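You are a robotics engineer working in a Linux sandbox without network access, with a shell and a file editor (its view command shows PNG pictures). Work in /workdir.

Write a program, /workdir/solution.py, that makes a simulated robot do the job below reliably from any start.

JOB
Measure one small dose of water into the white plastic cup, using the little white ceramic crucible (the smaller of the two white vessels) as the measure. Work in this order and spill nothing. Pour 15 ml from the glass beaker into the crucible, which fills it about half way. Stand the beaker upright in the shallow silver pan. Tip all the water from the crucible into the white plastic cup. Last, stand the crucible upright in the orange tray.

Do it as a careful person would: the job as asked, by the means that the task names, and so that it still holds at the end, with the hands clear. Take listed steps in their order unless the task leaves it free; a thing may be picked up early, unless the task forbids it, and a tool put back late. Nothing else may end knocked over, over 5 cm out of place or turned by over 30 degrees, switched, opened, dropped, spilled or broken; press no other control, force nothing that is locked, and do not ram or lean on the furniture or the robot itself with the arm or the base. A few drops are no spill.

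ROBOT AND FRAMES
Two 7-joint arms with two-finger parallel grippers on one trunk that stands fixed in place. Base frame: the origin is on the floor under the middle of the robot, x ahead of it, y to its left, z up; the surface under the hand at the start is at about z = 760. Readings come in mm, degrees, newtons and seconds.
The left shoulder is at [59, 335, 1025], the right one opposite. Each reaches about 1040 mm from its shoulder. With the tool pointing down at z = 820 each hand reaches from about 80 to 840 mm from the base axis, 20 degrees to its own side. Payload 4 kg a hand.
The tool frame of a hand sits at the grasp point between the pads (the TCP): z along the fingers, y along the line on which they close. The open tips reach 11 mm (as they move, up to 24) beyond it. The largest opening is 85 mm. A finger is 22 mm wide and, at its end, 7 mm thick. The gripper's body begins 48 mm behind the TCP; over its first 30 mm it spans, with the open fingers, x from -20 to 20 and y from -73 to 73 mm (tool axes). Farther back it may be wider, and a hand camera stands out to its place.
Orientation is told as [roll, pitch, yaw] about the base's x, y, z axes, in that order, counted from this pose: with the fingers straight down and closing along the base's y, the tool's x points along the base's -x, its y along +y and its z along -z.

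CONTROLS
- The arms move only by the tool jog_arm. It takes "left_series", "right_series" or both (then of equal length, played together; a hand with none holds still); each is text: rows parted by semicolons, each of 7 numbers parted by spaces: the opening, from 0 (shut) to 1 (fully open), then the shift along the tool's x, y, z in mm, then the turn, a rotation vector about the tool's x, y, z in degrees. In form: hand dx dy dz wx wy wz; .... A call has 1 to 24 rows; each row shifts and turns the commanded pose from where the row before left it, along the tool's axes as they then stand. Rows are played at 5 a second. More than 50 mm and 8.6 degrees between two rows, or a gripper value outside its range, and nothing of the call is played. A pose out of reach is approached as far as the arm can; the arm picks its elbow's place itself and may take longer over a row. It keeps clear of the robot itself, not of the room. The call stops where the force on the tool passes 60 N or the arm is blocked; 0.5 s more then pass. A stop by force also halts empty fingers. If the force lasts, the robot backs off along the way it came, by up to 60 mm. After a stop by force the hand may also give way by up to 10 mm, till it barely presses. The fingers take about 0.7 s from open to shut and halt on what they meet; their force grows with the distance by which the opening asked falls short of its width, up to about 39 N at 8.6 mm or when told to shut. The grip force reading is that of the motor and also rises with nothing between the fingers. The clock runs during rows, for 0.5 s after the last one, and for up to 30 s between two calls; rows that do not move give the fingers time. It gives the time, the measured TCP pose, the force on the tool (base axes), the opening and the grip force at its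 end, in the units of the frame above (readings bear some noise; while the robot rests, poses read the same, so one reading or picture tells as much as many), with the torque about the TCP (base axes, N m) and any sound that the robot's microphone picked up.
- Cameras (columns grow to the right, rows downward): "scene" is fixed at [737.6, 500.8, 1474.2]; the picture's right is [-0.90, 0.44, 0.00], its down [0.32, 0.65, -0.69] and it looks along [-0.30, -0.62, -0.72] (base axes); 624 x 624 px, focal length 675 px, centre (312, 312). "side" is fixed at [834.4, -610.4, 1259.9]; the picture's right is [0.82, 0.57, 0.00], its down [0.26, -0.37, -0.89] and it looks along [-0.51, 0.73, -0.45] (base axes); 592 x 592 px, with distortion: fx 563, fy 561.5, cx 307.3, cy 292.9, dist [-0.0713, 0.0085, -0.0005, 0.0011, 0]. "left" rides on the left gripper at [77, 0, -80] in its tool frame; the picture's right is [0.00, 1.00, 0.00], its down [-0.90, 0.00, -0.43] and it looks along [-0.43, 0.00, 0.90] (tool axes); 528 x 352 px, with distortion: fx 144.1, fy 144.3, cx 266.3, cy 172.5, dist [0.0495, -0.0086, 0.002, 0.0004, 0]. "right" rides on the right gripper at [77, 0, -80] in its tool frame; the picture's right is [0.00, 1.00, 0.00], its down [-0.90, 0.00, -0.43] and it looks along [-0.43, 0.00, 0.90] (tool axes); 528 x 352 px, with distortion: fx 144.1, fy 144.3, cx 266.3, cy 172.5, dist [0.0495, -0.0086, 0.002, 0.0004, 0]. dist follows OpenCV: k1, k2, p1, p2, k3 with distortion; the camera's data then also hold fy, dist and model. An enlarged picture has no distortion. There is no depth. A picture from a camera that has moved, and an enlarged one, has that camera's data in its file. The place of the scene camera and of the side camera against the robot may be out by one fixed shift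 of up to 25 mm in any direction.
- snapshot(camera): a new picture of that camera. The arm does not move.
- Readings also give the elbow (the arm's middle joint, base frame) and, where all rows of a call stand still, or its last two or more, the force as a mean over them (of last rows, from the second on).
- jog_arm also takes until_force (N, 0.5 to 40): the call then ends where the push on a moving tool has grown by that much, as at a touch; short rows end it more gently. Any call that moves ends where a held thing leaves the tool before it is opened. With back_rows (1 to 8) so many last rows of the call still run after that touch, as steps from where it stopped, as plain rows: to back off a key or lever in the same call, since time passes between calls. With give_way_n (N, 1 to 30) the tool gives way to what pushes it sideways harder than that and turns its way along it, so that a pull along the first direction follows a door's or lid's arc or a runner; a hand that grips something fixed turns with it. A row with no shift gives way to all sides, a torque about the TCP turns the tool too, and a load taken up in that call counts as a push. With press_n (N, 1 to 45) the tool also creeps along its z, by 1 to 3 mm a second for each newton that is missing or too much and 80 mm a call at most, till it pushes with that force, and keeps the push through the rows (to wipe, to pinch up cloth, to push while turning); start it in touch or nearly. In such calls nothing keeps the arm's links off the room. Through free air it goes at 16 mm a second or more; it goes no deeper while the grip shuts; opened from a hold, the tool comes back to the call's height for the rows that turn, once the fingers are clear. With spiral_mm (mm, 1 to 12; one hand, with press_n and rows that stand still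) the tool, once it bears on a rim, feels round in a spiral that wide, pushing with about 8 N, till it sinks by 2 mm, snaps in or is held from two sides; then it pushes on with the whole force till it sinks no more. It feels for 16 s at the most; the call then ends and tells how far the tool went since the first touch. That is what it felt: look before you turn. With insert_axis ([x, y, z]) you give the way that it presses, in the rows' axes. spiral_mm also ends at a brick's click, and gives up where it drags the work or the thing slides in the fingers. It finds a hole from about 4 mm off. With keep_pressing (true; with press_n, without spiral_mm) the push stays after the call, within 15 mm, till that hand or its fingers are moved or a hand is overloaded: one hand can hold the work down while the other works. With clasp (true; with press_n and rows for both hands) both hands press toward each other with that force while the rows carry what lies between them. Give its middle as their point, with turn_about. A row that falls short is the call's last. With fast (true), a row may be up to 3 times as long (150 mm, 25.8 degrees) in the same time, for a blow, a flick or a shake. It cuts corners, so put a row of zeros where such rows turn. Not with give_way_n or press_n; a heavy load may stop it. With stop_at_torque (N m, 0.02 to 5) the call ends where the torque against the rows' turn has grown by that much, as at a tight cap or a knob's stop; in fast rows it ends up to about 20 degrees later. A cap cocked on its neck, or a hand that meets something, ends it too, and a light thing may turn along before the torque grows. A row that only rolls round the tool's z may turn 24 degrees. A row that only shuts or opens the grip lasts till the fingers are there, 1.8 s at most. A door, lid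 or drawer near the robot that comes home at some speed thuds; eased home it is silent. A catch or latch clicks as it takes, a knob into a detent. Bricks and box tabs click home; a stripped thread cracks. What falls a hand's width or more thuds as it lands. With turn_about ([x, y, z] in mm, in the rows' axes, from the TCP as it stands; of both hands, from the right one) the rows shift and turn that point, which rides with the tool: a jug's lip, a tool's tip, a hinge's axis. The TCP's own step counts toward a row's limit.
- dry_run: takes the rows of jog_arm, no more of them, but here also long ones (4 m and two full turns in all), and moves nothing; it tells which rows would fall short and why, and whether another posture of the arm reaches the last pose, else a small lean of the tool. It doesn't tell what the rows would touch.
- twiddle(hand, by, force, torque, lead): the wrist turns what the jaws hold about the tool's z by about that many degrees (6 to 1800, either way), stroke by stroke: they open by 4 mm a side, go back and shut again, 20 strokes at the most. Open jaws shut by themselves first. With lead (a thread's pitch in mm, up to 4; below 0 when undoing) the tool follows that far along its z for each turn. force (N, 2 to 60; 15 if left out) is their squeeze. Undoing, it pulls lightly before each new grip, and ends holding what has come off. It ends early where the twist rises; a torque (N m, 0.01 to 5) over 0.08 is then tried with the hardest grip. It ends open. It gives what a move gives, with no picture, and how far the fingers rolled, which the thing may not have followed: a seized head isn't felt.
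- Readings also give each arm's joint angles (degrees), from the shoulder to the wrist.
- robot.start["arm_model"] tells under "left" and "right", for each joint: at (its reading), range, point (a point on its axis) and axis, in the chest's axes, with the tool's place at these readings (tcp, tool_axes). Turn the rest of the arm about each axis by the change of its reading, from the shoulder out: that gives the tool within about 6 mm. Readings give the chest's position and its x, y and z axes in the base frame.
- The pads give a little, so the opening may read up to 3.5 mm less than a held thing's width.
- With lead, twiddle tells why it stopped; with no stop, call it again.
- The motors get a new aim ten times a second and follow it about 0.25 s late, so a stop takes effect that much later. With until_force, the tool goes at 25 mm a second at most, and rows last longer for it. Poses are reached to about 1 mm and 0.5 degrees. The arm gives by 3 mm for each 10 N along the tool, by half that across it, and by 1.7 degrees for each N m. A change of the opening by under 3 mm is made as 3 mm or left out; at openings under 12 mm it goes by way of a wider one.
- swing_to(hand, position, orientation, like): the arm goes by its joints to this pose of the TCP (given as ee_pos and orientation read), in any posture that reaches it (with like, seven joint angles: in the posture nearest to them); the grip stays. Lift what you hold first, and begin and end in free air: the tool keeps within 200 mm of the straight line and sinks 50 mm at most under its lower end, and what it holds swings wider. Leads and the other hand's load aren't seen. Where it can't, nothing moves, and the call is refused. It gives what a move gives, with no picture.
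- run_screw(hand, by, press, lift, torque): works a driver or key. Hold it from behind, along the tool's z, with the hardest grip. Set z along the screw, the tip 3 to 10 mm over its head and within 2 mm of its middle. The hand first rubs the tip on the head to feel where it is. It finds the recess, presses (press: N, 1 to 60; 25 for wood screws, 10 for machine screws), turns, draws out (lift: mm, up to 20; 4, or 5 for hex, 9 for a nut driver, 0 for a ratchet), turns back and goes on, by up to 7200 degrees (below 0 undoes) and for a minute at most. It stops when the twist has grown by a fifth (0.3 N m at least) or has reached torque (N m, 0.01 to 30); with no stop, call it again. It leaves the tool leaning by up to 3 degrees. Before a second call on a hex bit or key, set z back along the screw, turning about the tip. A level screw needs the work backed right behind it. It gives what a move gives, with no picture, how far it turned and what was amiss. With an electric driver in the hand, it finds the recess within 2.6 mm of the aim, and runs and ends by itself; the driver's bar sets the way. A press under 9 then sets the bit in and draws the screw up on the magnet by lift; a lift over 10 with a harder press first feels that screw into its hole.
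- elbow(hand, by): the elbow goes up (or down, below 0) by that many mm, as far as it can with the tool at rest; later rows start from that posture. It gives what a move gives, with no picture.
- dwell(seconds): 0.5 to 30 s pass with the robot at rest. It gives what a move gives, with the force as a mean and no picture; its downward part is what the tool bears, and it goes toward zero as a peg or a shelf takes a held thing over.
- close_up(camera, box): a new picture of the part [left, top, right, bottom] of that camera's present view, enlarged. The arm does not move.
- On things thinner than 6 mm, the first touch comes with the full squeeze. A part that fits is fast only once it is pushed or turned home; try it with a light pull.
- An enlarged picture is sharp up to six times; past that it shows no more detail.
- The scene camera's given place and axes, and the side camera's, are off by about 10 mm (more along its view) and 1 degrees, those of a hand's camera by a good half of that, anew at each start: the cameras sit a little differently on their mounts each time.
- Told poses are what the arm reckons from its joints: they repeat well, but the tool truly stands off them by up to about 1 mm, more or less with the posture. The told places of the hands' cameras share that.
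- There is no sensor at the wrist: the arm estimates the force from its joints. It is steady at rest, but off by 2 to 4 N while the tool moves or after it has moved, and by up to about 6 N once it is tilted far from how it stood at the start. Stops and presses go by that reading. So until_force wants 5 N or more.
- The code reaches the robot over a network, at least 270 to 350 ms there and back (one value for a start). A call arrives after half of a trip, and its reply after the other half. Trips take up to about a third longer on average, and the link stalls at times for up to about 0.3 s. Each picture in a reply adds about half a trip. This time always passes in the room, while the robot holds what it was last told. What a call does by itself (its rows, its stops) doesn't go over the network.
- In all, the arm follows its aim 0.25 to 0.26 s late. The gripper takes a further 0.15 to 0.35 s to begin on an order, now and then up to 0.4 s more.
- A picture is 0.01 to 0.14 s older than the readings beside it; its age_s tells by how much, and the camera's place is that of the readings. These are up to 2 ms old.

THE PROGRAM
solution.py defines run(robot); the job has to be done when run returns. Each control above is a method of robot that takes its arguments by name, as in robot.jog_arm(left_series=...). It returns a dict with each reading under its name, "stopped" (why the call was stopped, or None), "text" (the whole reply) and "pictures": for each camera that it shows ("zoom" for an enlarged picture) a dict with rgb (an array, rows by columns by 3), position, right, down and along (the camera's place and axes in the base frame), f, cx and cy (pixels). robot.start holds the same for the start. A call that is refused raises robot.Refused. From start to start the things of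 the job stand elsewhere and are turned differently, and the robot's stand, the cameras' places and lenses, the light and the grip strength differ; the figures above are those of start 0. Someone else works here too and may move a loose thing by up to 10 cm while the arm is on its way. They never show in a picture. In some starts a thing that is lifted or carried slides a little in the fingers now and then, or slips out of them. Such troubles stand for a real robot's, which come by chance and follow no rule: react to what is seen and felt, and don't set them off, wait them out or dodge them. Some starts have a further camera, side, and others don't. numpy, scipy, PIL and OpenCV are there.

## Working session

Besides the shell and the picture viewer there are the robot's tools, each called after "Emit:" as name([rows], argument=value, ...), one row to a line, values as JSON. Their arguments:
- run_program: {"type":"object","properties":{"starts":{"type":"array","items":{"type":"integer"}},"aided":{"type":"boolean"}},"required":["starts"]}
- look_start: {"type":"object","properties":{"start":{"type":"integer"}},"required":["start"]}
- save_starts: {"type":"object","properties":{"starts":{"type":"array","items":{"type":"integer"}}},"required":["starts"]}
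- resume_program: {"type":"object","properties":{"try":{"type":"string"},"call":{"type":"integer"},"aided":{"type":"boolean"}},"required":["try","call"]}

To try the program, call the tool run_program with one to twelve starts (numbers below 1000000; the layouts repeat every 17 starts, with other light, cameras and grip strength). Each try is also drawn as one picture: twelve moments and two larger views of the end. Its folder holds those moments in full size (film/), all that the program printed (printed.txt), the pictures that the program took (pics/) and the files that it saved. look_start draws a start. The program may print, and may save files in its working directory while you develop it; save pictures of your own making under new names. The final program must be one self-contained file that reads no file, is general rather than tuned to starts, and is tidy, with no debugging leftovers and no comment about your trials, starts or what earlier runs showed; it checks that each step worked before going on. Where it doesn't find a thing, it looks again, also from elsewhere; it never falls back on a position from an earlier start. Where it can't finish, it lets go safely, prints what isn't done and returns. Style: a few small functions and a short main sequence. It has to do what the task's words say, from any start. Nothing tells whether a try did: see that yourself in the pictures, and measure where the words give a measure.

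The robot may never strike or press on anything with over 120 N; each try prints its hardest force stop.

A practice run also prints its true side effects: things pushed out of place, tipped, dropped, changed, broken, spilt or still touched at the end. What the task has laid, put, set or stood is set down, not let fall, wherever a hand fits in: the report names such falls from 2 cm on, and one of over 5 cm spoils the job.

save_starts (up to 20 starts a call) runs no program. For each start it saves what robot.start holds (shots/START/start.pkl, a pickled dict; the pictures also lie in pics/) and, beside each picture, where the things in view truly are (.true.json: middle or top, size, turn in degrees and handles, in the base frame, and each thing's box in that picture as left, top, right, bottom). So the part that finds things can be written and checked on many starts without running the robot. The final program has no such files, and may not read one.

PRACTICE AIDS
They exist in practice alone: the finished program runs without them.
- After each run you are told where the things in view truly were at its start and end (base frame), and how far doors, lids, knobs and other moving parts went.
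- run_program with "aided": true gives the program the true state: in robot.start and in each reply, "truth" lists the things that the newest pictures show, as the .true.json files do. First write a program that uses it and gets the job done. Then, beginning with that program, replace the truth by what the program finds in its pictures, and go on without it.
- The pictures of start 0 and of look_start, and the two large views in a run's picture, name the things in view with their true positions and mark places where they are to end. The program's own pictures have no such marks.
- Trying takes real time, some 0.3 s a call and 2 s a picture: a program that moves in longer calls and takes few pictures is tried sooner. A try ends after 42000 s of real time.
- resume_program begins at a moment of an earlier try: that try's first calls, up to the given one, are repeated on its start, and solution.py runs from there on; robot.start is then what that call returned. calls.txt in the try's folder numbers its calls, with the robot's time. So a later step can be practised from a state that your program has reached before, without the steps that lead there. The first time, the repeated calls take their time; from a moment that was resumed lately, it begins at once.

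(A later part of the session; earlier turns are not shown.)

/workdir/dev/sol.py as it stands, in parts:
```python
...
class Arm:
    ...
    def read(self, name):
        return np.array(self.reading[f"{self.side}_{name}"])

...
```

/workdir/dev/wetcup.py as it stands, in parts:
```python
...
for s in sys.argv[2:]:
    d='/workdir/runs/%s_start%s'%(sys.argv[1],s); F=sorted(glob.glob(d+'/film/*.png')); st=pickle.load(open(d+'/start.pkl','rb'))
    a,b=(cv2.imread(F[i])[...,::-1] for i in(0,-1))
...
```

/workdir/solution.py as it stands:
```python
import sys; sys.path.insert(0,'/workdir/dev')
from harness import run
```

```bash
cd /workdir; for s in 162 174 172; do echo == $s; ls runs/042_start$s | head -8 | tr '\n' ' '; echo; cut -c1-170 runs/042_start$s/ev.txt | grep -v -i "^.*confirm" | head -70; done 2>&1 | head -150
```

```text
== 162
__pycache__ burst093.pkl burst103.pkl calls.txt desk_after_scene.pkl desk_after_side.pkl desk_before_scene.pkl desk_before_side.pkl 
12 27 survey sight l tray OK sc 0.66 [779.9 124.6] err [-12.1  -3.4] dz 0.0 
12 27 survey sight l beaker no sc -1.00 [ 480. -234.] err [-7.   6.9]  
13 27 survey sight l pan OK sc 0.57 [684.7 -48.5] err [-7.3  4.5] dz -10.3 
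14 27 survey sight l cup OK sc 0.50 [680.5 242.1] err [-9.5 -9.9] dz -15.8 
15 27 survey sight l crucible OK sc 0.46 [460.5 -90.7] err [1.5 7.3] dz -11.4 
18 37 survey sight l tray no sc -1.00 [779.9 124.6] err [-12.1  -3.4]  
18 37 survey sight l beaker no sc -1.00 [ 480. -234.] err [-7.   6.9]  
19 37 survey sight l pan OK sc 0.39 [672.6 -43.2] err [-19.4   9.8] dz -16.8 
20 37 survey sight l cup OK sc 0.46 [667.1 240.8] err [-22.9 -11.2] dz -13.9 
20 37 survey sight l crucible no sc -1.00 [460.5 -90.7] err [1.5 7.3]  
24 44 survey sight l tray no sc -0.82 [779.9 124.6] err [-12.1  -3.4]  
24 44 survey sight l beaker no sc -1.00 [ 480. -234.] err [-7.   6.9]  
25 44 survey sight l pan no sc 0.24 [672.6 -43.2] err [-19.4   9.8]  
26 44 survey sight l cup no sc 0.12 [667.1 240.8] err [-22.9 -11.2]  
27 44 survey sight l crucible OK sc 0.35 [455.6 -84.3] err [-3.4 13.7] dz 2.8 
27 44 survey calib left 7 [  1.1  -0.7 -12.4  -0.   -0.6  -0.2] [ 1.5 -1.3] [-7.   6.9] [ 0.4 -1.3] [ 1.  -0.7] [-0.5 -1.8]
35 66 survey sight r tray OK sc 0.67 [777.7 117.5] err [-14.3 -10.5] dz 0.0 
36 66 survey sight r beaker OK sc 0.41 [ 484.8 -232.1] err [-2.2  8.8] dz -4.0 head 39/-176 depth None
37 66 survey sight r pan OK sc 0.55 [682.5 -55.1] err [-9.5 -2.1] dz -11.9 
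37 66 survey sight r cup no sc -1.00 [691.  251.3] err [ 1.  -0.7]  
38 66 survey sight r crucible OK sc 0.47 [460.3 -97.6] err [1.3 0.4] dz -1.8 
41 76 survey sight r tray no sc -1.00 [777.7 117.5] err [-14.3 -10.5]  
42 76 survey sight r beaker no sc 0.15 [ 484.8 -232.1] err [-2.2  8.8]  
43 76 survey sight r pan OK sc 0.53 [678.9 -58.4] err [-13.1  -5.4] dz -9.4 
43 76 survey sight r cup no sc -1.00 [691.  251.3] err [ 1.  -0.7]  
44 76 survey sight r crucible OK sc 0.43 [ 453.5 -101.4] err [-5.5 -3.4] dz 7.2 
48 84 survey sight r tray no sc -1.92 [777.7 117.5] err [-14.3 -10.5]  
49 84 survey sight r beaker OK sc 0.44 [ 483.1 -241.1] err [-3.9 -0.2] dz -1.3 head -180/-176 depth None
50 84 survey sight r pan no sc 0.22 [678.9 -58.4] err [-13.1  -5.4]  
51 84 survey sight r cup OK sc 0.50 [684.2 237.9] err [ -5.8 -14.1] dz -3.8 
52 84 survey sight r crucible OK sc 0.36 [ 459.3 -102.7] err [ 0.3 -4.7] dz -7.1 
52 84 survey calib right 9 [ 3.6  0.1 -8.6  0.5 -0.2 -0. ] [ 0.2 -0.4] [-2.9  0.4] [-0.8 -1.3] [-3. -4.] [ 0.  -0.8]
59 108 survey/find sight r beaker OK sc 0.59 [ 485.7 -240.7] err [-1.3  0.1] dz -0.2 head -177/-176 depth None
61 116  plan left cost 105.76 lee -188 lean 0 (0 h-45) (-70 h-177) (0 h33) (0 h-102)
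61 116  plan right cost 1.37 lee 5 lean 30 (0 h45) (0 h183) (0 h93) (20 h78)
63 128  plan right cost 1.20 lee 6 lean 30 (0 h183) (0 h93) (20 h78)
67 142 take sight r beaker OK sc 0.53 [ 487.5 -240.8] err [0.5 0.1] dz -1.0 head -177/-176 depth None
69 144 take sight r beaker OK sc 0.56 [ 488.  -240.9] err [ 1.  -0.1] dz -2.6 head -177/-176 depth None
72 150 take sight r beaker OK sc 0.40 [ 486.5 -241.1] err [-0.5 -0.3] dz -0.5 head -177/-176 depth None
74 152 take grip beaker sc 0.46 slide [ 0.1  0.  -2.5] tw 0 L30.2 w 69.8 err [-1.3  0.  -3.1] tilt 0/0 lvl 45.6
76 155 take grip beaker sc 0.49 slide [-0.1  0.  -0.2] tw 0 L30.2 w 69.8 err [-1.2  0.2 -0.6] tilt 0/0 lvl 45.6
78 158 take grip beaker sc 0.49 slide [-0.1  0.  -0.4] tw 0 L30.2 w 69.8 err [-1.3 -0.2 -0.9] tilt 1/1 lvl 45.4
78 158  plan right cost 0.56 lee 23 lean 30.200037938906902 (0 h92) (20 h77)
82 168 measure_out sight r crucible OK sc 0.48 [459.  -98.1] err [ 0.  -0.1] dz 2.0 
83 168 measure_out grip beaker sc 0.49 slide [-0.5  0.  -0.4] tw 0 L30.2 w 69.8 err [-1.6 -0.1 -0.1] tilt 0/0 lvl 46.0
85 173 measure_out grip beaker sc 0.49 slide [-0.3  0.  -0. ] tw 0 L30.2 w 69.8 err [-1.6  0.3 -0.1] tilt 25/25 
87 176 measure_out sight r crucible OK sc 0.49 [458.9 -98.3] err [-0.1 -0.3] dz 1.6 
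87 176 measure_out CONTENT 0.0 27.5(-3)
89 180 measure_out grip beaker sc 0.51 slide [-0.5  0.  -0.6] tw 0 L30.2 w 69.8 err [-1.9  0.6 -0.3] tilt 25/25 
91 184 measure_out grip beaker sc 0.45 slide [-0.2  0.  -0.4] tw 0 L30.2 w 69.8 err [-1.4 -0.4 -0.5] tilt 41/41 
92 184 measure_out sight r crucible OK sc 0.47 [459.1 -98.4] err [ 0.1 -0.4] dz 1.5 
93 186 measure_out/burst BURST [6.8 7.2 7.5 7.8 8.1 8.4] brim 49.9 [40.  45.4 45.6]
97 194 measure_out sight r crucible OK sc 0.41 [458.8 -97.2] err [-0.2 -0.2] dz 1.7 
97 194 measure_out CONTENT 12.6 14.9(122)
99 197 measure_out grip beaker sc 0.45 slide [ 0.   0.  -0.4] tw 0 L30.2 w 69.8 err [-1.2  0.2 -0.7] tilt 26/26 
101 201 measure_out grip beaker sc 0.40 slide [ 0.2  0.  -0.5] tw 0 L30.2 w 69.8 err [-0.9 -0.3 -0.8] tilt 43/43 
102 201 measure_out sight r crucible OK sc 0.42 [459.  -97.1] err [-0.  -0.1] dz 1.2 
103 203 measure_out/burst BURST [5.4 5.7] brim 52.1 [49.1]
107 209 measure_out sight r crucible OK sc 0.43 [458.9 -97. ] err [-0.1 -0. ] dz 1.6 
107 209 measure_out CONTENT 14.8 12.3(114)
109 215  plan right cost 0.29 lee 25 lean 30.200037938906902 (20 h77)
114 225 stand sight r pan OK sc 0.57 [692.4 -53.4] err [ 0.4 -0.4] dz 0.8 
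115 225 stand grip beaker sc 0.48 slide [-0.6  0.   0.1] tw 0 L30.2 w 69.8 err [-2.1 -0.7 -0.2] tilt 0/0 lvl 50.9
118 231 stand grip beaker sc 0.50 slide [-0.6  0.  -0.3] tw 0 L30.2 w 69.8 err [-1.9  0.4 -0.9] tilt 0/0 lvl 50.7
121 239 stand/touch_down touch -0.1 stopped in row 16 (right hand): the force on the tool changed by as much as was asked; the commanded pose now lies on the row's line, 
125 245 stand/find sight r beaker OK sc 0.56 [692.9 -51.6] err [ 0.3 -0.7] dz -0.5 head 81/79 depth None
127 247 stand/find sight r pan OK sc 0.33 [692.4 -53.1] err [ 0.4 -0.1] dz 0.6 
134 266  plan left cost 17.47 lee -28 lean 35 (0 h-45) (0 h5) (20 h-100) (0 h5)
134 266  plan right cost 295.65 lee -585 lean 45 (0 h45) (0 h155) (0 h5) (20 h20)
134 266  plan left cost 2.05 lee 10 lean 35 (0 h-45) (0 h-75) (20 h-105) (20 h44)
== 174
__pycache__ burst097.pkl burst107.pkl calls.txt desk_after_scene.pkl desk_after_side.pkl desk_before_scene.pkl desk_before_side.pkl 
14 31 survey sight l tray no sc -2.84 [388. 114.] err [-1. -3.]  
15 31 survey sight l beaker OK sc 0.46 [595.6 -90.7] err [ 1.5 -8.6] dz 7.2 head 0/5 depth None
16 31 survey sight l pan OK sc 0.41 [ 598.6 -221.4] err [  1.6 -10.4] dz 6.7 
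17 31 survey sight l cup OK sc 0.40 [483.3 246.4] err [ 1.3 -5.6] dz -3.2 
18 31 survey sight l crucible OK sc 0.52 [541.8 128.1] err [ 0.8 -5.9] dz 1.0 
22 41 survey sight l tray OK sc 0.88 [384.6 114.8] err [-4.4 -2.2] dz 0.0 
22 41 survey sight l beaker no sc -1.00 [595.6 -90.7] err [ 1.5 -8.6]  
22 41 survey sight l pan no sc -1.00 [ 598.6 -221.4] err [  1.6 -10.4]  
23 41 survey sight l cup no sc 0.25 [483.3 246.4] err [ 1.3 -5.6]  
24 41 survey sight l crucible OK sc 0.39 [535.9 132. ] err [-5.1 -2. ] dz 0.1 
28 49 survey sight l tray OK sc 0.89 [385.7 122. ] err [-3.3  5. ] dz 0.0 
29 49 survey sight l beaker OK sc 0.43 [588.7 -74.5] err [-5.3  7.6] dz -2.4 head 3/5 depth None
30 49 survey sight l pan OK sc 0.55 [ 590.2 -200.4] err [-6.8 10.6] dz -4.9 
31 49 survey sight l cup OK sc 0.46 [479.6 257.2] err [-2.4  5.2] dz -2.2 
32 49 survey sight l crucible OK sc 0.37 [537.4 139.3] err [-3.6  5.3] dz -0.8 
32 49 survey calib left 11 [-3.7 -0.   1.  -0.3 -0.4 -0. ] [ 0.3 -0.3] [-0.3  0.3] [-0.8  1. ] [ 0.3 -0.3] [-0.  -0.3]
40 72 survey sight r tray no sc -0.09 [389.3 116.7] err [ 0.3 -0.3]  
41 72 survey sight r beaker OK sc 0.53 [594.2 -88.4] err [ 0.1 -6.2] dz -11.5 head 3/5 depth None
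42 72 survey sight r pan OK sc 0.58 [ 600.4 -210.6] err [3.4 0.4] dz -11.3 
42 72 survey sight r cup no sc -1.00 [482.3 251.7] err [ 0.3 -0.3]  
43 72 survey sight r crucible OK sc 0.47 [544.6 118.6] err [  3.6 -15.4] dz -10.7 
46 81 survey sight r tray no sc -1.00 [389.3 116.7] err [ 0.3 -0.3]  
47 81 survey sight r beaker OK sc 0.49 [582.5 -79.9] err [-11.5   2.2] dz -7.2 head 6/5 depth None
48 81 survey sight r pan OK sc 0.60 [ 589.9 -200.3] err [-7.1 10.7] dz -13.9 
48 81 survey sight r cup no sc -1.00 [482.3 251.7] err [ 0.3 -0.3]  
48 81 survey sight r crucible no sc -1.00 [544.6 118.6] err [  3.6 -15.4]  
52 88 survey sight r tray OK sc 0.72 [383.7 108.4] err [-5.3 -8.6] dz 0.0 
53 88 survey sight r beaker OK sc 0.33 [571.9 -79.7] err [-22.1   2.5] dz -5.0 head 3/5 depth None
54 88 survey sight r pan OK sc 0.53 [ 581.  -202.2] err [-16.    8.8] dz -15.9 
54 88 survey sight r cup no sc -1.00 [482.3 251.7] err [ 0.3 -0.3]  
55 88 survey sight r crucible OK sc 0.38 [526.8 123.6] err [-14.2 -10.4] dz 3.4 
55 88 survey calib right 9 [ -4.4   3.2 -11.9  -0.6   0.1   0. ] [-2.  -0.6] [-0.7  0.8] [0.3 0.6] [ 0.3 -0.3] [-1.4  1. ]
62 110 survey/find sight r beaker OK sc 0.60 [593.3 -82.1] err [-0.7  0. ] dz -0.1 head 6/5 depth None
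65 119  plan left cost 0.84 lee 26 lean 30 (0 h-45) (0 h6) (0 h-129) (0 h-39)
65 119  plan right cost 1.09 lee 14 lean 30 (0 h45) (0 h6) (-20 h126) (0 h-9)
67 133  plan left cost 0.75 lee 26 lean 30 (0 h6) (0 h-129) (0 h-39)
71 143 take sight l beaker OK sc 0.56 [594.1 -82.7] err [ 0.1 -0.5] dz -2.5 head 6/5 depth None
73 145 take sight l beaker OK sc 0.58 [593.9 -82.5] err [-0.1 -0.4] dz -2.1 head 6/5 depth None
76 151 take sight l beaker OK sc 0.54 [593.3 -82.4] err [-0.7 -0.3] dz -1.4 head 6/5 depth None
78 154 take grip beaker sc 0.51 slide [-1.2  0.  -0.8] tw 0 L30.2 w 70.0 err [-0.8 -0.6 -1.9] tilt 0/0 lvl 45.4
80 156 take grip beaker sc 0.53 slide [-1.   0.   0.5] tw 0 L30.2 w 70.0 err [-0.6  0.6 -0.4] tilt 0/0 lvl 45.4
82 160 take grip beaker sc 0.52 slide [-0.9  0.   0.3] tw 0 L30.2 w 70.0 err [-0.3  0.2 -0.3] tilt 1/0 lvl 45.4
82 160  plan left cost 0.68 lee 26 lean 30.200000000000003 (0 h-128) (0 h-38)
86 172 measure_out sight l crucible OK sc 0.46 [541.8 133.8] err [ 0.8 -0.2] dz 0.8 
87 172 measure_out grip beaker sc 0.49 slide [-2.5  0.  -0.6] tw -3 L30.2 w 69.5 err [-1.6  0.4 -0.1] tilt 1/0 lvl 45.6
89 177 measure_out grip beaker sc 0.50 slide [-3.1  0.  -1. ] tw -3 L30.2 w 69.5 err [-1.1  0.9 -0.9] tilt 24/25 
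91 181 measure_out sight l crucible OK sc 0.43 [541.  133.3] err [-0.  -0.7] dz 1.0 
91 181 measure_out CONTENT 0.0 23.8(-0)
93 184 measure_out grip beaker sc 0.49 slide [-2.5  0.  -1. ] tw -3 L30.2 w 69.5 err [-1.2  0.3 -0.9] tilt 24/25 
95 188 measure_out grip beaker sc 0.47 slide [-2.4  0.  -1.4] tw -3 L30.2 w 69.5 err [-0.6  0.7 -0.2] tilt 40/41 
96 188 measure_out sight l crucible OK sc 0.43 [540.9 133.1] err [-0.1 -0.9] dz 0.9 
97 191 measure_out/burst BURST [6.8 7.2 7.5 7.8 8.1 8.4] brim 49.9 [40.  45.4]
101 198 measure_out sight l crucible OK sc 0.43 [540.8 133.1] err [-0.2 -0.9] dz 0.9 
101 198 measure_out CONTENT 11.3 16.6(123)
103 201 measure_out grip beaker sc 0.46 slide [-2.5  0.  -1.3] tw -3 L30.2 w 69.5 err [-0.9  0.6 -0.7] tilt 25/26 
105 205 measure_out grip beaker sc 0.46 slide [-2.8  0.  -1.2] tw -3 L30.2 w 69.5 err [-1.1  0.8 -0.2] tilt 42/43 
106 205 measure_out sight l crucible OK sc 0.43 [540.8 133.1] err [-0.2 -0.9] dz 0.9 
107 208 measure_out/burst BURST [5.8 6.  6.2] brim 51.9 [48.7]
111 214 measure_out sight l crucible OK sc 0.42 [540.9 133. ] err [-0.1 -1. ] dz 1.1 
111 214 measure_out CONTENT 14.4 12.8(129)
113 220  plan left cost 0.32 lee 32 lean 30.200000000000003 (0 h-39)
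117 230 stand sight l pan OK sc 0.52 [ 597.3 -210.5] err [0.3 0.5] dz -0.3 
118 230 stand grip beaker sc 0.41 slide [-3.   0.  -1.7] tw -9 L30.2 w 69.3 err [-1.   0.4 -0.3] tilt 1/0 lvl 50.9
121 236 stand grip beaker sc 0.46 slide [-2.6  0.  -1.8] tw -9 L30.2 w 69.3 err [-1.   1.7 -0.8] tilt 1/0 lvl 50.9
124 244 stand/touch_down touch 0.1 stopped in row 18 (left hand): the force on the tool changed by as much as was asked; the commanded pose now lies on the row's line, as
128 250 stand/find sight l beaker OK sc 0.51 [ 598.3 -211.1] err [0.7 0.4] dz -2.0 head -48/-48 depth None
130 252 stand/find sight l pan OK sc 0.34 [ 597.7 -210.6] err [0.7 0.4] dz 0.5 
134 262  plan left cost 1.45 lee 14 lean 35 (0 h-45) (0 h-115) (20 h-85) (0 h-115)
134 262  plan right cost 158.22 lee -256 lean 45 (0 h45) (0 h95) (20 h-40) (-20 h-40)
136 278  plan left cost 1.35 lee 14 lean 35 (0 h-115) (20 h-85) (0 h-115)
== 172
__pycache__ burst134.pkl burst144.pkl calls.txt desk_after_scene.pkl desk_after_side.pkl desk_before_scene.pkl desk_before_side.pkl 
12 28 survey sight l tray OK sc 0.71 [531.1 238. ] err [-1.9 -1. ] dz 0.0 
12 28 survey sight l beaker no sc -1.00 [ 502. -198.] err [-1.   5.3]  
13 28 survey sight l pan OK sc 0.58 [ 702.9 -134. ] err [-2.1 -7. ] dz 1.5 
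14 28 survey sight l cup OK sc 0.42 [484.3  51.7] err [-3.7 -6.3] dz 3.7 
```

```bash
cd /workdir; grep -E "calib|BURST|CONTENT|lvl|Taking|Looking" runs/042_start172/ev.txt | cut -c1-150 | head -40; cp dev/sol.py solution.py; cp -r dev/parts dev/parts_043; python3 -c "import ast;ast.parse(open('solution.py').read())"; grep -n "open(\|pickle\|workdir" solution.py
```

```text
27 44 survey calib left 8 [-5.  -1.5  4.9  0.1  0.4  0. ] [ 0.4 -0.2] [1.  3.3] [-1.8 -1.2] [-0.7 -0.9] [-1.2 -1.9]
52 84 survey calib right 10 [ -2.9   4.8 -19.7   0.5   0.4  -0. ] [-2.1  2.3] [-0.3  0.3] [-3.3  0.8] [-1.2  0.8] [0.8 1.7]
114 256 take grip beaker sc 0.40 slide [-1.6  0.  -0.1] tw 0 L20.2 w 70.4 err [-1.2  0.3 -0.4] tilt 0/0 lvl 45.8
116 259 take grip beaker sc 0.41 slide [-1.9  0.  -0.2] tw 0 L20.2 w 70.4 err [-1.7  0.4 -0.5] tilt 0/0 lvl 45.6
118 262 take grip beaker sc 0.42 slide [-1.7  0.  -0.6] tw 0 L20.2 w 70.1 err [-1.4 -0.1  0.2] tilt 0/0 lvl 45.8
124 274 measure_out grip beaker sc 0.39 slide [-1.   0.  -0.1] tw 0 L20.2 w 70.1 err [-1.3 -0.3 -0. ] tilt 1/0 lvl 45.6
128 281 measure_out CONTENT 0.0 9.1(2)
134 290 measure_out/burst BURST [6.8 7.2 7.5 7.8 8.1 8.4] brim 50.0 [40.  45.6 45.8]
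138 298 measure_out CONTENT 10.4 17.6(114)
144 308 measure_out/burst BURST [6.3 6.6 6.9] brim 51.9 [48.6]
148 314 measure_out CONTENT 14.6 12.6(125)
157 333 stand grip beaker sc 0.38 slide [-1.2  0.  -0.7] tw 0 L20.2 w 70.1 err [-1.6 -0.  -0.1] tilt 1/0 lvl 51.1
160 338 stand grip beaker sc 0.41 slide [-1.4  0.  -1.1] tw 0 L20.2 w 70.1 err [-1.7 -0.8  0. ] tilt 1/0 lvl 51.1
209 453 tip_out CONTENT 0.0 11.0(12)
```

Emit:
run_program(starts=[177,178,179,180,181,182,183,184,185,186,187,188])

```text
start 177: the program ran to its end; ended at 377 s after 179 calls; force stops 0; side effects: none; picture: runs/043_start177/film.png
truly, at the start (base frame, mm): lab beaker middle [436.0, -189.0, 807.0], turned 119.0 degrees; crucible middle [530.0, -98.0, 780.0], turned -114.0 degrees; weighing pan middle [568.0, -215.0, 768.0], turned 93.0 degrees; plastic cup middle [469.0, 277.0, 790.0], turned 21.0 degrees; small sample tray middle [672.0, 128.0, 772.0], turned -139.0 degrees
truly, at the end (base frame, mm): lab beaker middle [570.0, -218.0, 811.0], turned 133.0 degrees; crucible middle [673.0, 128.0, 784.0], turned -113.0 degrees; weighing pan middle [568.0, -215.0, 767.0], turned 93.0 degrees; plastic cup middle [469.0, 277.0, 790.0], turned 21.0 degrees; small sample tray middle [672.0, 128.0, 772.0], turned -139.0 degrees; bench cloth middle [363.0, 618.0, 901.0], its own corners [[250.0, 707.0, 901.0], [272.0, 511.0, 901.0], [469.0, 532.0, 901.0], [447.0, 728.0, 901.0]], 100% lying open; keyboard middle [510.0, -540.0, 773.0], turned -87.0 degrees; focus knob middle [410.0, 760.0, 948.0], turned to 0.0 degrees (shut 0.0, open 270.0); metallurgical microscope power switch middle [335.0, 800.0, 941.0], turned to -0.0 degrees (shut 0.0, open 24.0);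 flat monitor middle [760.0, -600.0, 920.0], turned -93.0 degrees
truly, parts that move: focus knob turns from 0 (shut) to 270 (open) degrees: 0 at the start, 0 to 0 on the way, 0 at the end; metallurgical microscope power switch turns from 0 (shut) to 24 (open) degrees: -0 at the start, -0 to -0 on the way, -0 at the end
14.4 ml are in the crucible

start 178: the program ran to its end; ended at 401 s after 200 calls; force stops 0; side effects: none; picture: runs/043_start178/film.png
truly, at the start (base frame, mm): lab beaker middle [564.0, -225.0, 807.0], turned -126.0 degrees; crucible middle [393.0, -153.0, 780.0], turned 52.0 degrees; weighing pan middle [611.0, -65.0, 768.0], turned -57.0 degrees; plastic cup middle [431.0, 29.0, 790.0], turned -162.0 degrees; small sample tray middle [515.0, 296.0, 772.0], turned -133.0 degrees
truly, at the end (base frame, mm): lab beaker middle [612.0, -62.0, 811.0], turned -87.0 degrees; crucible middle [515.0, 296.0, 784.0], turned 49.0 degrees; weighing pan middle [611.0, -65.0, 767.0], turned -57.0 degrees; plastic cup middle [431.0, 29.0, 790.0], turned -162.0 degrees; small sample tray middle [515.0, 296.0, 772.0], turned -133.0 degrees; bench cloth middle [363.0, 618.0, 901.0], its own corners [[250.0, 707.0, 901.0], [271.0, 511.0, 901.0], [469.0, 532.0, 901.0], [447.0, 728.0, 901.0]], 100% lying open; keyboard middle [510.0, -540.0, 773.0], turned -87.0 degrees; focus knob middle [410.0, 760.0, 948.0], turned to 0.0 degrees (shut 0.0, open 270.0); metallurgical microscope power switch middle [335.0, 800.0, 941.0], turned to -0.0 degrees (shut 0.0, open 24.0); flat monitor middle [760.0, -600.0, 920.0], turned -93.0 degrees
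truly, parts that move: focus knob turns from 0 (shut) to 270 (open) degrees: 0 at the start, 0 to 0 on the way, 0 at the end; metallurgical microscope power switch turns from 0 (shut) to 24 (open) degrees: -0 at the start, -0 to -0 on the way, -0 at the end
15.5 ml are in the crucible

start 179: the program ran to its end; ended at 402 s after 186 calls; force stops 0; side effects: none; picture: runs/043_start179/film.png
truly, at the start (base frame, mm): lab beaker middle [485.0, -241.0, 807.0], turned 4.0 degrees; crucible middle [459.0, -98.0, 780.0], turned -78.0 degrees; weighing pan middle [692.0, -53.0, 768.0], turned 137.0 degrees; plastic cup middle [690.0, 252.0, 790.0], turned -122.0 degrees; small sample tray middle [792.0, 128.0, 772.0], turned 146.0 degrees; bench cloth middle [413.0, 568.0, 901.0], its own corners [[300.0, 657.0, 901.0], [322.0, 461.0, 901.0], [519.0, 482.0, 901.0], [497.0, 678.0, 901.0]], 100% lying open
truly, at the end (base frame, mm): lab beaker middle [695.0, -52.0, 811.0], turned -176.0 degrees; crucible middle [793.0, 129.0, 784.0], turned 42.0 degrees; weighing pan middle [692.0, -53.0, 767.0], turned 137.0 degrees; plastic cup middle [690.0, 252.0, 790.0], turned -122.0 degrees; small sample tray middle [793.0, 128.0, 772.0], turned 146.0 degrees; bench cloth middle [413.0, 568.0, 901.0], its own corners [[300.0, 657.0, 901.0], [322.0, 461.0, 901.0], [519.0, 482.0, 901.0], [497.0, 678.0, 901.0]], 100% lying open; focus knob middle [460.0, 710.0, 948.0], turned to 0.0 degrees (shut 0.0, open 270.0); metallurgical microscope power switch middle [385.0, 750.0, 941.0], turned to -0.0 degrees (shut 0.0, open 24.0); keyboard middle [560.0, -590.0, 773.0], turned -87.0 degrees
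truly, parts that move: focus knob turns from 0 (shut) to 270 (open) degrees: 0 at the start, 0 to 0 on the way, 0 at the end; metallurgical microscope power switch turns from 0 (shut) to 24 (open) degrees: -0 at the start, -0 to -0 on the way, -0 at the end
15.0 ml are in the crucible

start 180: the program ran to its end; ended at 393 s after 188 calls; force stops 0; side effects: none; picture: runs/043_start180/film.png
truly, at the start (base frame, mm): lab beaker middle [547.0, -175.0, 807.0], turned 74.0 degrees; crucible middle [425.0, -8.0, 780.0], turned -40.0 degrees; weighing pan middle [757.0, -28.0, 768.0], turned 95.0 degrees; plastic cup middle [518.0, 226.0, 790.0], turned 88.0 degrees; small sample tray middle [689.0, 139.0, 772.0], turned -154.0 degrees
truly, at the end (base frame, mm): lab beaker middle [759.0, -31.0, 811.0], turned 128.0 degrees; crucible middle [688.0, 136.0, 784.0], turned 32.0 degrees; weighing pan middle [757.0, -28.0, 767.0], turned 95.0 degrees; plastic cup middle [518.0, 226.0, 790.0], turned 88.0 degrees; small sample tray middle [689.0, 139.0, 772.0], turned -154.0 degrees; bench cloth middle [363.0, 618.0, 901.0], its own corners [[250.0, 707.0, 901.0], [272.0, 511.0, 901.0], [469.0, 532.0, 901.0], [447.0, 728.0, 901.0]], 100% lying open; keyboard middle [510.0, -540.0, 773.0], turned -87.0 degrees; flat monitor middle [760.0, -600.0, 920.0], turned -93.0 degrees
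14.4 ml are in the crucible

start 181: the program ran to its end; ended at 387 s after 180 calls; force stops 0; side effects: none; picture: runs/043_start181/film.png
truly, at the start (base frame, mm): lab beaker middle [436.0, 27.0, 807.0], turned 117.0 degrees; crucible middle [580.0, 193.0, 780.0], turned -62.0 degrees; weighing pan middle [652.0, -200.0, 768.0], turned -178.0 degrees; plastic cup middle [534.0, 300.0, 790.0], turned -2.0 degrees; small sample tray middle [692.0, 130.0, 772.0], turned 36.0 degrees; bench cloth middle [363.0, 618.0, 901.0], its own corners [[250.0, 707.0, 901.0], [272.0, 511.0, 901.0], [469.0, 532.0, 901.0], [447.0, 728.0, 901.0]], 100% lying open
truly, at the end (base frame, mm): lab beaker middle [656.0, -203.0, 811.0], turned 147.0 degrees; crucible middle [693.0, 128.0, 784.0], turned -151.0 degrees; weighing pan middle [652.0, -201.0, 767.0], turned -178.0 degrees; plastic cup middle [534.0, 300.0, 790.0], turned -2.0 degrees; small sample tray middle [692.0, 130.0, 772.0], turned 36.0 degrees; bench cloth middle [363.0, 618.0, 901.0], its own corners [[250.0, 707.0, 901.0], [272.0, 511.0, 901.0], [469.0, 532.0, 901.0], [447.0, 728.0, 901.0]], 100% lying open; keyboard middle [510.0, -540.0, 773.0], turned -87.0 degrees; metallurgical microscope power switch middle [335.0, 800.0, 941.0], turned to -0.0 degrees (shut 0.0, open 24.0); metallurgical microscope photo button middle [335.0, 848.0, 946.0], slid to -0.0 (shut 0.0, open 4.0); flat monitor middle [760.0, -600.0, 920.0], turned -93.0 degrees
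truly, parts that move: focus knob turns from 0 (shut) to 270 (open) degrees: 0 at the start, 0 to 0 on the way, 0 at the end; metallurgical microscope power switch turns from 0 (shut) to 24 (open) degrees: -0 at the start, -0 to -0 on the way, -0 at the end; metallurgical microscope photo button slides from 0 (shut) to 4 (open) mm: -0 at the start, -0 to -0 on the way, -0 at the end
15.8 ml are in the crucible

start 182: the program ran to its end; ended at 408 s after 199 calls; force stops 0; side effects: none; picture: runs/043_start182/film.png
truly, at the start (base frame, mm): lab beaker middle [532.0, 71.0, 807.0], turned 77.0 degrees; crucible middle [495.0, -29.0, 780.0], turned 40.0 degrees; weighing pan middle [643.0, -196.0, 768.0], turned 110.0 degrees; plastic cup middle [432.0, 147.0, 790.0], turned -147.0 degrees; small sample tray middle [686.0, 129.0, 772.0], turned -100.0 degrees
truly, at the end (base frame, mm): lab beaker middle [642.0, -197.0, 811.0], turned 107.0 degrees; crucible middle [685.0, 129.0, 784.0], turned 23.0 degrees; weighing pan middle [643.0, -196.0, 767.0], turned 110.0 degrees; plastic cup middle [432.0, 147.0, 790.0], turned -147.0 degrees; small sample tray middle [686.0, 129.0, 772.0], turned -100.0 degrees; bench cloth middle [363.0, 618.0, 901.0], its own corners [[250.0, 707.0, 901.0], [272.0, 511.0, 901.0], [469.0, 532.0, 901.0], [447.0, 728.0, 901.0]], 100% lying open; keyboard middle [510.0, -540.0, 773.0], turned -87.0 degrees; metallurgical microscope power switch middle [335.0, 800.0, 941.0], turned to -0.0 degrees (shut 0.0, open 24.0); flat monitor middle [760.0, -600.0, 920.0], turned -93.0 degrees
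truly, parts that move: focus knob turns from 0 (shut) to 270 (open) degrees: 0 at the start, 0 to 0 on the way, 0 at the end; metallurgical microscope power switch turns from 0 (shut) to 24 (open) degrees: -0 at the start, -0 to -0 on the way, -0 at the end
15.0 ml are in the crucible

start 183: the program ran to its end; ended at 397 s after 189 calls; force stops 0; side effects: none; picture: runs/043_start183/film.png
truly, at the start (base frame, mm): lab beaker middle [435.0, -117.0, 807.0], turned 19.0 degrees; crucible middle [410.0, 39.0, 780.0], turned 121.0 degrees; weighing pan middle [550.0, -166.0, 768.0], turned -9.0 degrees; plastic cup middle [492.0, 96.0, 790.0], turned 74.0 degrees; small sample tray middle [607.0, 50.0, 772.0], turned -116.0 degrees
truly, at the end (base frame, mm): lab beaker middle [552.0, -168.0, 811.0], turned 139.0 degrees; crucible middle [606.0, 50.0, 784.0], turned 91.0 degrees; weighing pan middle [550.0, -166.0, 767.0], turned -9.0 degrees; plastic cup middle [492.0, 96.0, 790.0], turned 74.0 degrees; small sample tray middle [607.0, 50.0, 772.0], turned -116.0 degrees; bench cloth middle [363.0, 618.0, 901.0], its own corners [[250.0, 707.0, 901.0], [272.0, 511.0, 901.0], [469.0, 532.0, 901.0], [447.0, 728.0, 901.0]], 100% lying open; keyboard middle [510.0, -540.0, 773.0], turned -87.0 degrees; focus knob middle [410.0, 760.0, 948.0], turned to 0.0 degrees (shut 0.0, open 270.0); metallurgical microscope power switch middle [335.0, 800.0, 941.0], turned to -0.0 degrees (shut 0.0, open 24.0); flat monitor middle [760.0, -600.0, 920.0], turned -93.0 degrees
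truly, parts that move: focus knob turns from 0 (shut) to 270 (open) degrees: 0 at the start, 0 to 0 on the way, 0 at the end; metallurgical microscope power switch turns from 0 (shut) to 24 (open) degrees: -0 at the start, -0 to -0 on the way, -0 at the end
14.9 ml are in the crucible

start 184: the program ran to its end; ended at 419 s after 189 calls; force stops 0; side effects: none; picture: runs/043_start184/film.png
truly, at the start (base frame, mm): lab beaker middle [392.0, -64.0, 807.0], turned 12.0 degrees; crucible middle [395.0, -175.0, 780.0], turned 130.0 degrees; weighing pan middle [595.0, 10.0, 768.0], turned 103.0 degrees; plastic cup middle [390.0, 45.0, 790.0], turned -22.0 degrees; small sample tray middle [580.0, 171.0, 772.0], turned 78.0 degrees; keyboard middle [510.0, -540.0, 773.0], turned -87.0 degrees; flat monitor middle [760.0, -600.0, 920.0], turned -93.0 degrees
truly, at the end (base frame, mm): lab beaker middle [595.0, 14.0, 811.0], turned -78.0 degrees; crucible middle [580.0, 170.0, 784.0], turned -125.0 degrees; weighing pan middle [595.0, 10.0, 767.0], turned 103.0 degrees; plastic cup middle [390.0, 45.0, 790.0], turned -22.0 degrees; small sample tray middle [580.0, 171.0, 772.0], turned 78.0 degrees; bench cloth middle [363.0, 618.0, 901.0], its own corners [[250.0, 707.0, 901.0], [272.0, 511.0, 901.0], [469.0, 532.0, 901.0], [447.0, 728.0, 901.0]], 100% lying open; keyboard middle [510.0, -540.0, 773.0], turned -87.0 degrees; flat monitor middle [760.0, -600.0, 920.0], turned -93.0 degrees
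truly, parts that move: focus knob turns from 0 (shut) to 270 (open) degrees: 0 at the start, 0 to 0 on the way, 0 at the end; metallurgical microscope power switch turns from 0 (shut) to 24 (open) degrees: -0 at the start, -0 to -0 on the way, -0 at the end
15.1 ml are in the crucible

start 185: the program ran to its end; ended at 423 s after 198 calls; force stops 0; side effects: none; picture: runs/043_start185/film.png
truly, at the start (base frame, mm): lab beaker middle [636.0, -234.0, 807.0], turned -9.0 degrees; crucible middle [490.0, -95.0, 780.0], turned 114.0 degrees; weighing pan middle [764.0, -253.0, 768.0], turned -112.0 degrees; plastic cup middle [550.0, 240.0, 790.0], turned -15.0 degrees; small sample tray middle [626.0, -76.0, 772.0], turned -35.0 degrees
truly, at the end (base frame, mm): lab beaker middle [766.0, -252.0, 811.0], turned -159.0 degrees; crucible middle [627.0, -76.0, 784.0], turned 85.0 degrees; weighing pan middle [764.0, -253.0, 767.0], turned -112.0 degrees; plastic cup middle [550.0, 240.0, 790.0], turned -15.0 degrees; small sample tray middle [626.0, -76.0, 772.0], turned -35.0 degrees; bench cloth middle [413.0, 568.0, 901.0], its own corners [[300.0, 657.0, 901.0], [322.0, 461.0, 901.0], [519.0, 482.0, 901.0], [497.0, 678.0, 901.0]], 100% lying open; focus knob middle [460.0, 710.0, 948.0], turned to 0.0 degrees (shut 0.0, open 270.0); metallurgical microscope power switch middle [385.0, 750.0, 941.0], turned to -0.0 degrees (shut 0.0, open 24.0); keyboard middle [560.0, -590.0, 773.0], turned -87.0 degrees
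truly, parts that move: focus knob turns from 0 (shut) to 270 (open) degrees: 0 at the start, 0 to 0 on the way, 0 at the end; metallurgical microscope power switch turns from 0 (shut) to 24 (open) degrees: -0 at the start, -0 to -0 on the way, -0 at the end
14.2 ml are in the crucible

start 186: the program ran to its end; ended at 400 s after 197 calls; force stops 0; side effects: none; picture: runs/043_start186/film.png
truly, at the start (base frame, mm): lab beaker middle [687.0, -222.0, 807.0], turned -48.0 degrees; crucible middle [422.0, -178.0, 780.0], turned -82.0 degrees; weighing pan middle [573.0, -171.0, 768.0], turned -173.0 degrees; plastic cup middle [521.0, 110.0, 790.0], turned 137.0 degrees; small sample tray middle [737.0, -9.0, 772.0], turned 1.0 degrees; keyboard middle [510.0, -540.0, 773.0], turned -87.0 degrees; flat monitor middle [760.0, -600.0, 920.0], turned -93.0 degrees
truly, at the end (base frame, mm): lab beaker middle [573.0, -168.0, 811.0], turned -79.0 degrees; crucible middle [738.0, -9.0, 784.0], turned -21.0 degrees; weighing pan middle [573.0, -171.0, 767.0], turned -173.0 degrees; plastic cup middle [521.0, 110.0, 790.0], turned 137.0 degrees; small sample tray middle [737.0, -9.0, 772.0], turned 1.0 degrees; bench cloth middle [363.0, 618.0, 901.0], its own corners [[250.0, 707.0, 901.0], [272.0, 511.0, 901.0], [469.0, 532.0, 901.0], [447.0, 728.0, 901.0]], 100% lying open; keyboard middle [510.0, -540.0, 773.0], turned -87.0 degrees; focus knob middle [410.0, 760.0, 948.0], turned to 0.0 degrees (shut 0.0, open 270.0); metallurgical microscope power switch middle [335.0, 800.0, 941.0], turned to -0.0 degrees (shut 0.0, open 24.0); flat monitor middle [760.0, -600.0, 920.0], turned -93.0 degrees
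truly, parts that move: focus knob turns from 0 (shut) to 270 (open) degrees: 0 at the start, 0 to 0 on the way, 0 at the end; metallurgical microscope power switch turns from 0 (shut) to 24 (open) degrees: -0 at the start, -0 to -0 on the way, -0 at the end
14.3 ml are in the crucible

start 187: the program ran to its end; ended at 412 s after 194 calls; force stops 0; side effects: none; picture: runs/043_start187/film.png
truly, at the start (base frame, mm): lab beaker middle [431.0, -39.0, 807.0], turned 10.0 degrees; crucible middle [468.0, 62.0, 780.0], turned -9.0 degrees; weighing pan middle [442.0, -208.0, 768.0], turned -159.0 degrees; plastic cup middle [671.0, 214.0, 790.0], turned 135.0 degrees; small sample tray middle [690.0, 36.0, 772.0], turned -51.0 degrees
truly, at the end (base frame, mm): lab beaker middle [442.0, -211.0, 811.0], turned 85.0 degrees; crucible middle [689.0, 35.0, 784.0], turned 125.0 degrees; weighing pan middle [442.0, -208.0, 767.0], turned -159.0 degrees; plastic cup middle [671.0, 214.0, 790.0], turned 135.0 degrees; small sample tray middle [690.0, 36.0, 772.0], turned -50.0 degrees; bench cloth middle [363.0, 618.0, 901.0], its own corners [[250.0, 707.0, 901.0], [272.0, 511.0, 901.0], [469.0, 532.0, 901.0], [447.0, 728.0, 901.0]], 100% lying open; keyboard middle [510.0, -540.0, 773.0], turned -87.0 degrees; flat monitor middle [760.0, -600.0, 920.0], turned -93.0 degrees
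truly, parts that move: metallurgical microscope power switch turns from 0 (shut) to 24 (open) degrees: -0 at the start, -0 to -0 on the way, -0 at the end
14.6 ml are in the crucible

start 188: the program ran to its end; ended at 387 s after 192 calls; force stops 0; side effects: none; picture: runs/043_start188/film.png
truly, at the start (base frame, mm): lab beaker middle [416.0, -220.0, 807.0], turned 20.0 degrees; crucible middle [551.0, 53.0, 780.0], turned 98.0 degrees; weighing pan middle [577.0, -135.0, 768.0], turned 111.0 degrees; plastic cup middle [501.0, 136.0, 790.0], turned -7.0 degrees; small sample tray middle [700.0, 166.0, 772.0], turned 37.0 degrees
truly, at the end (base frame, mm): lab beaker middle [577.0, -135.0, 811.0], turned 4.0 degrees; crucible middle [701.0, 166.0, 784.0], turned 99.0 degrees; weighing pan middle [577.0, -135.0, 767.0], turned 111.0 degrees; plastic cup middle [501.0, 136.0, 790.0], turned -7.0 degrees; small sample tray middle [700.0, 166.0, 772.0], turned 37.0 degrees; bench cloth middle [363.0, 618.0, 901.0], its own corners [[250.0, 707.0, 901.0], [272.0, 511.0, 901.0], [469.0, 532.0, 901.0], [447.0, 728.0, 901.0]], 100% lying open; keyboard middle [510.0, -540.0, 773.0], turned -87.0 degrees; focus knob middle [410.0, 760.0, 948.0], turned to 0.0 degrees (shut 0.0, open 270.0); flat monitor middle [760.0, -600.0, 920.0], turned -93.0 degrees
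truly, parts that move: focus knob turns from 0 (shut) to 270 (open) degrees: 0 at the start, 0 to 0 on the way, 0 at the end; metallurgical microscope power switch turns from 0 (shut) to 24 (open) degrees: -0 at the start, -0 to -0 on the way, -0 at the end
15.1 ml are in the crucible
```

```bash
cd /workdir; cmp solution.py dev/sol.py && echo same; ls runs/043_start177 runs/043_start177/film; ls runs/043_start177/pics | tail -20; cat dev/after.py dev/real.py; for s in 177 178 179 180 181 182 183 184 185 186 187 188; do echo -n "$s: "; cat runs/043_start$s/printed.txt | tr '\n' '|'; echo; done
```

```text
same
runs/043_start177:
calls.txt
film
film.png
pics
printed.txt
solution.py

runs/043_start177/film:
00_0s.png
01_21s.png
02_43s.png
03_64s.png
04_82s.png
05_104s.png
06_145s.png
07_174s.png
08_207s.png
09_257s.png
10_321s.png
11_377s.png
178_zoom.json
178_zoom.png
180_zoom.json
180_zoom.png
182_zoom.json
182_zoom.png
183_zoom.json
183_zoom.png
189_zoom.json
189_zoom.png
195_zoom.json
195_zoom.png
196_zoom.json
196_zoom.png
199_zoom.json
199_zoom.png
207_zoom.json
207_zoom.png
209_zoom.json
209_zoom.png
import sys,cv2,numpy as np,glob,json,re
# after each burst: first close-up after a dwell with the beaker
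ims=[]
for run in sorted(sum((glob.glob('/workdir/runs/'+a) for a in sys.argv[1:]),[])):
    calls=[l.split() for l in open(run+'/calls.txt') if l[0].isdigit()]
    pics=sorted(glob.glob(run+'/pics/*.png'),key=lambda f:int(f.split('/')[-1].split('_')[0])); pics=[p for p in pics if '/000_' not in p]
    pc=[c for c in calls if c[3] in('close_up','snapshot')]; assert len(pc)==len(pics),(len(pc),len(pics))
    dw=[int(c[0]) for c in calls if c[3]=='dwell'][:-1]
    for d in dw[-1:]:
        f=pics[[int(c[0])>d for c in pc].index(True)]; im=cv2.imread(f); im=cv2.resize(im,(400,267),interpolation=cv2.INTER_AREA)
        j=json.load(open(f[:-3]+'json'))
        cv2.putText(im,'%s n%d call %d'%(run.split('start')[-1],len(dw),dw[0]),(5,20),0,.6,(0,0,255),2); ims.append(im)
while len(ims)%4: ims.append(ims[0]*0)
cv2.imwrite('/tmp/a.png',np.vstack([np.hstack(ims[i:i+4]) for i in range(0,len(ims),4)]))
import json,glob,cv2,numpy as np; from sol import *
def pic(run,n,name='*'):
    f=glob.glob('/workdir/runs/%s/pics/%03d_%s.png'%(run,n,name))[0]; j=json.load(open(f[:-3]+'json'))
    return dict({k:np.array(v) if isinstance(v,list) else v for k,v in j.items()},rgb=cv2.imread(f)[...,::-1].copy())
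MA=np.array([[0,1,0],[-.9,0,-.43],[-.43,0,.9]]).T; MA/=np.linalg.norm(MA,axis=0)
def tool(p):
    axes=View(p).axes@MA.T; return p['position']-axes@[77,0,-80],axes
def beaker(d=45.4): return Thing("beaker", 34.5, 95, 1.7, spout=3.7, bore=33, hold=27, depths=[d])
177: 14.4 ml are in the crucible|
178: 15.5 ml are in the crucible|
179: 15.0 ml are in the crucible|
180: 14.4 ml are in the crucible|
181: 15.8 ml are in the crucible|
182: 15.0 ml are in the crucible|
183: 14.9 ml are in the crucible|
184: 15.1 ml are in the crucible|
185: 14.2 ml are in the crucible|
186: 14.3 ml are in the crucible|
187: 14.6 ml are in the crucible|
188: 15.1 ml are in the crucible|
```

View /workdir/runs/043_start181/film.png

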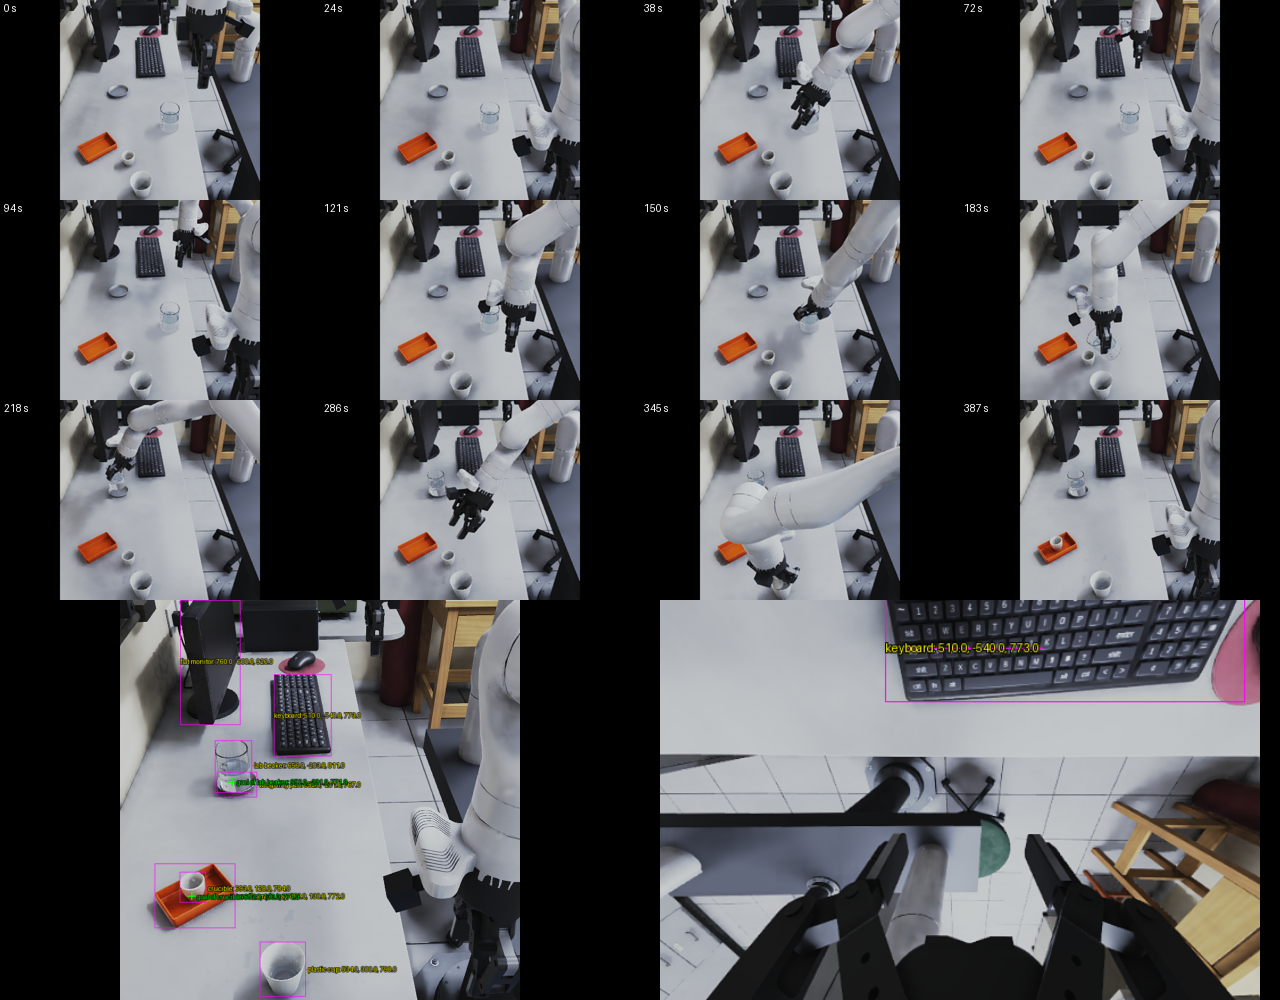

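```bash
cd /workdir/dev; python3 after.py '043*'; cp /tmp/a.png /tmp/after043.png; python3 - <<'E'
import glob,cv2,numpy as np
ims=[]
for r in sorted(glob.glob('/workdir/runs/043*')):
    f=sorted(glob.glob(r+'/film/*.png'))[-1]; im=cv2.imread(f); h,w=im.shape[:2]
    im=cv2.resize(im[int(h*.25):, :int(w*.85)],(424,374),interpolation=cv2.INTER_AREA)
    cv2.putText(im,r[-3:],(5,22),0,.7,(0,0,255),2); ims.append(im)
cv2.imwrite('/tmp/end043.png',np.vstack([np.hstack(ims[i:i+4]) for i in range(0,12,4)]))
E
```

```text
(no output)
```

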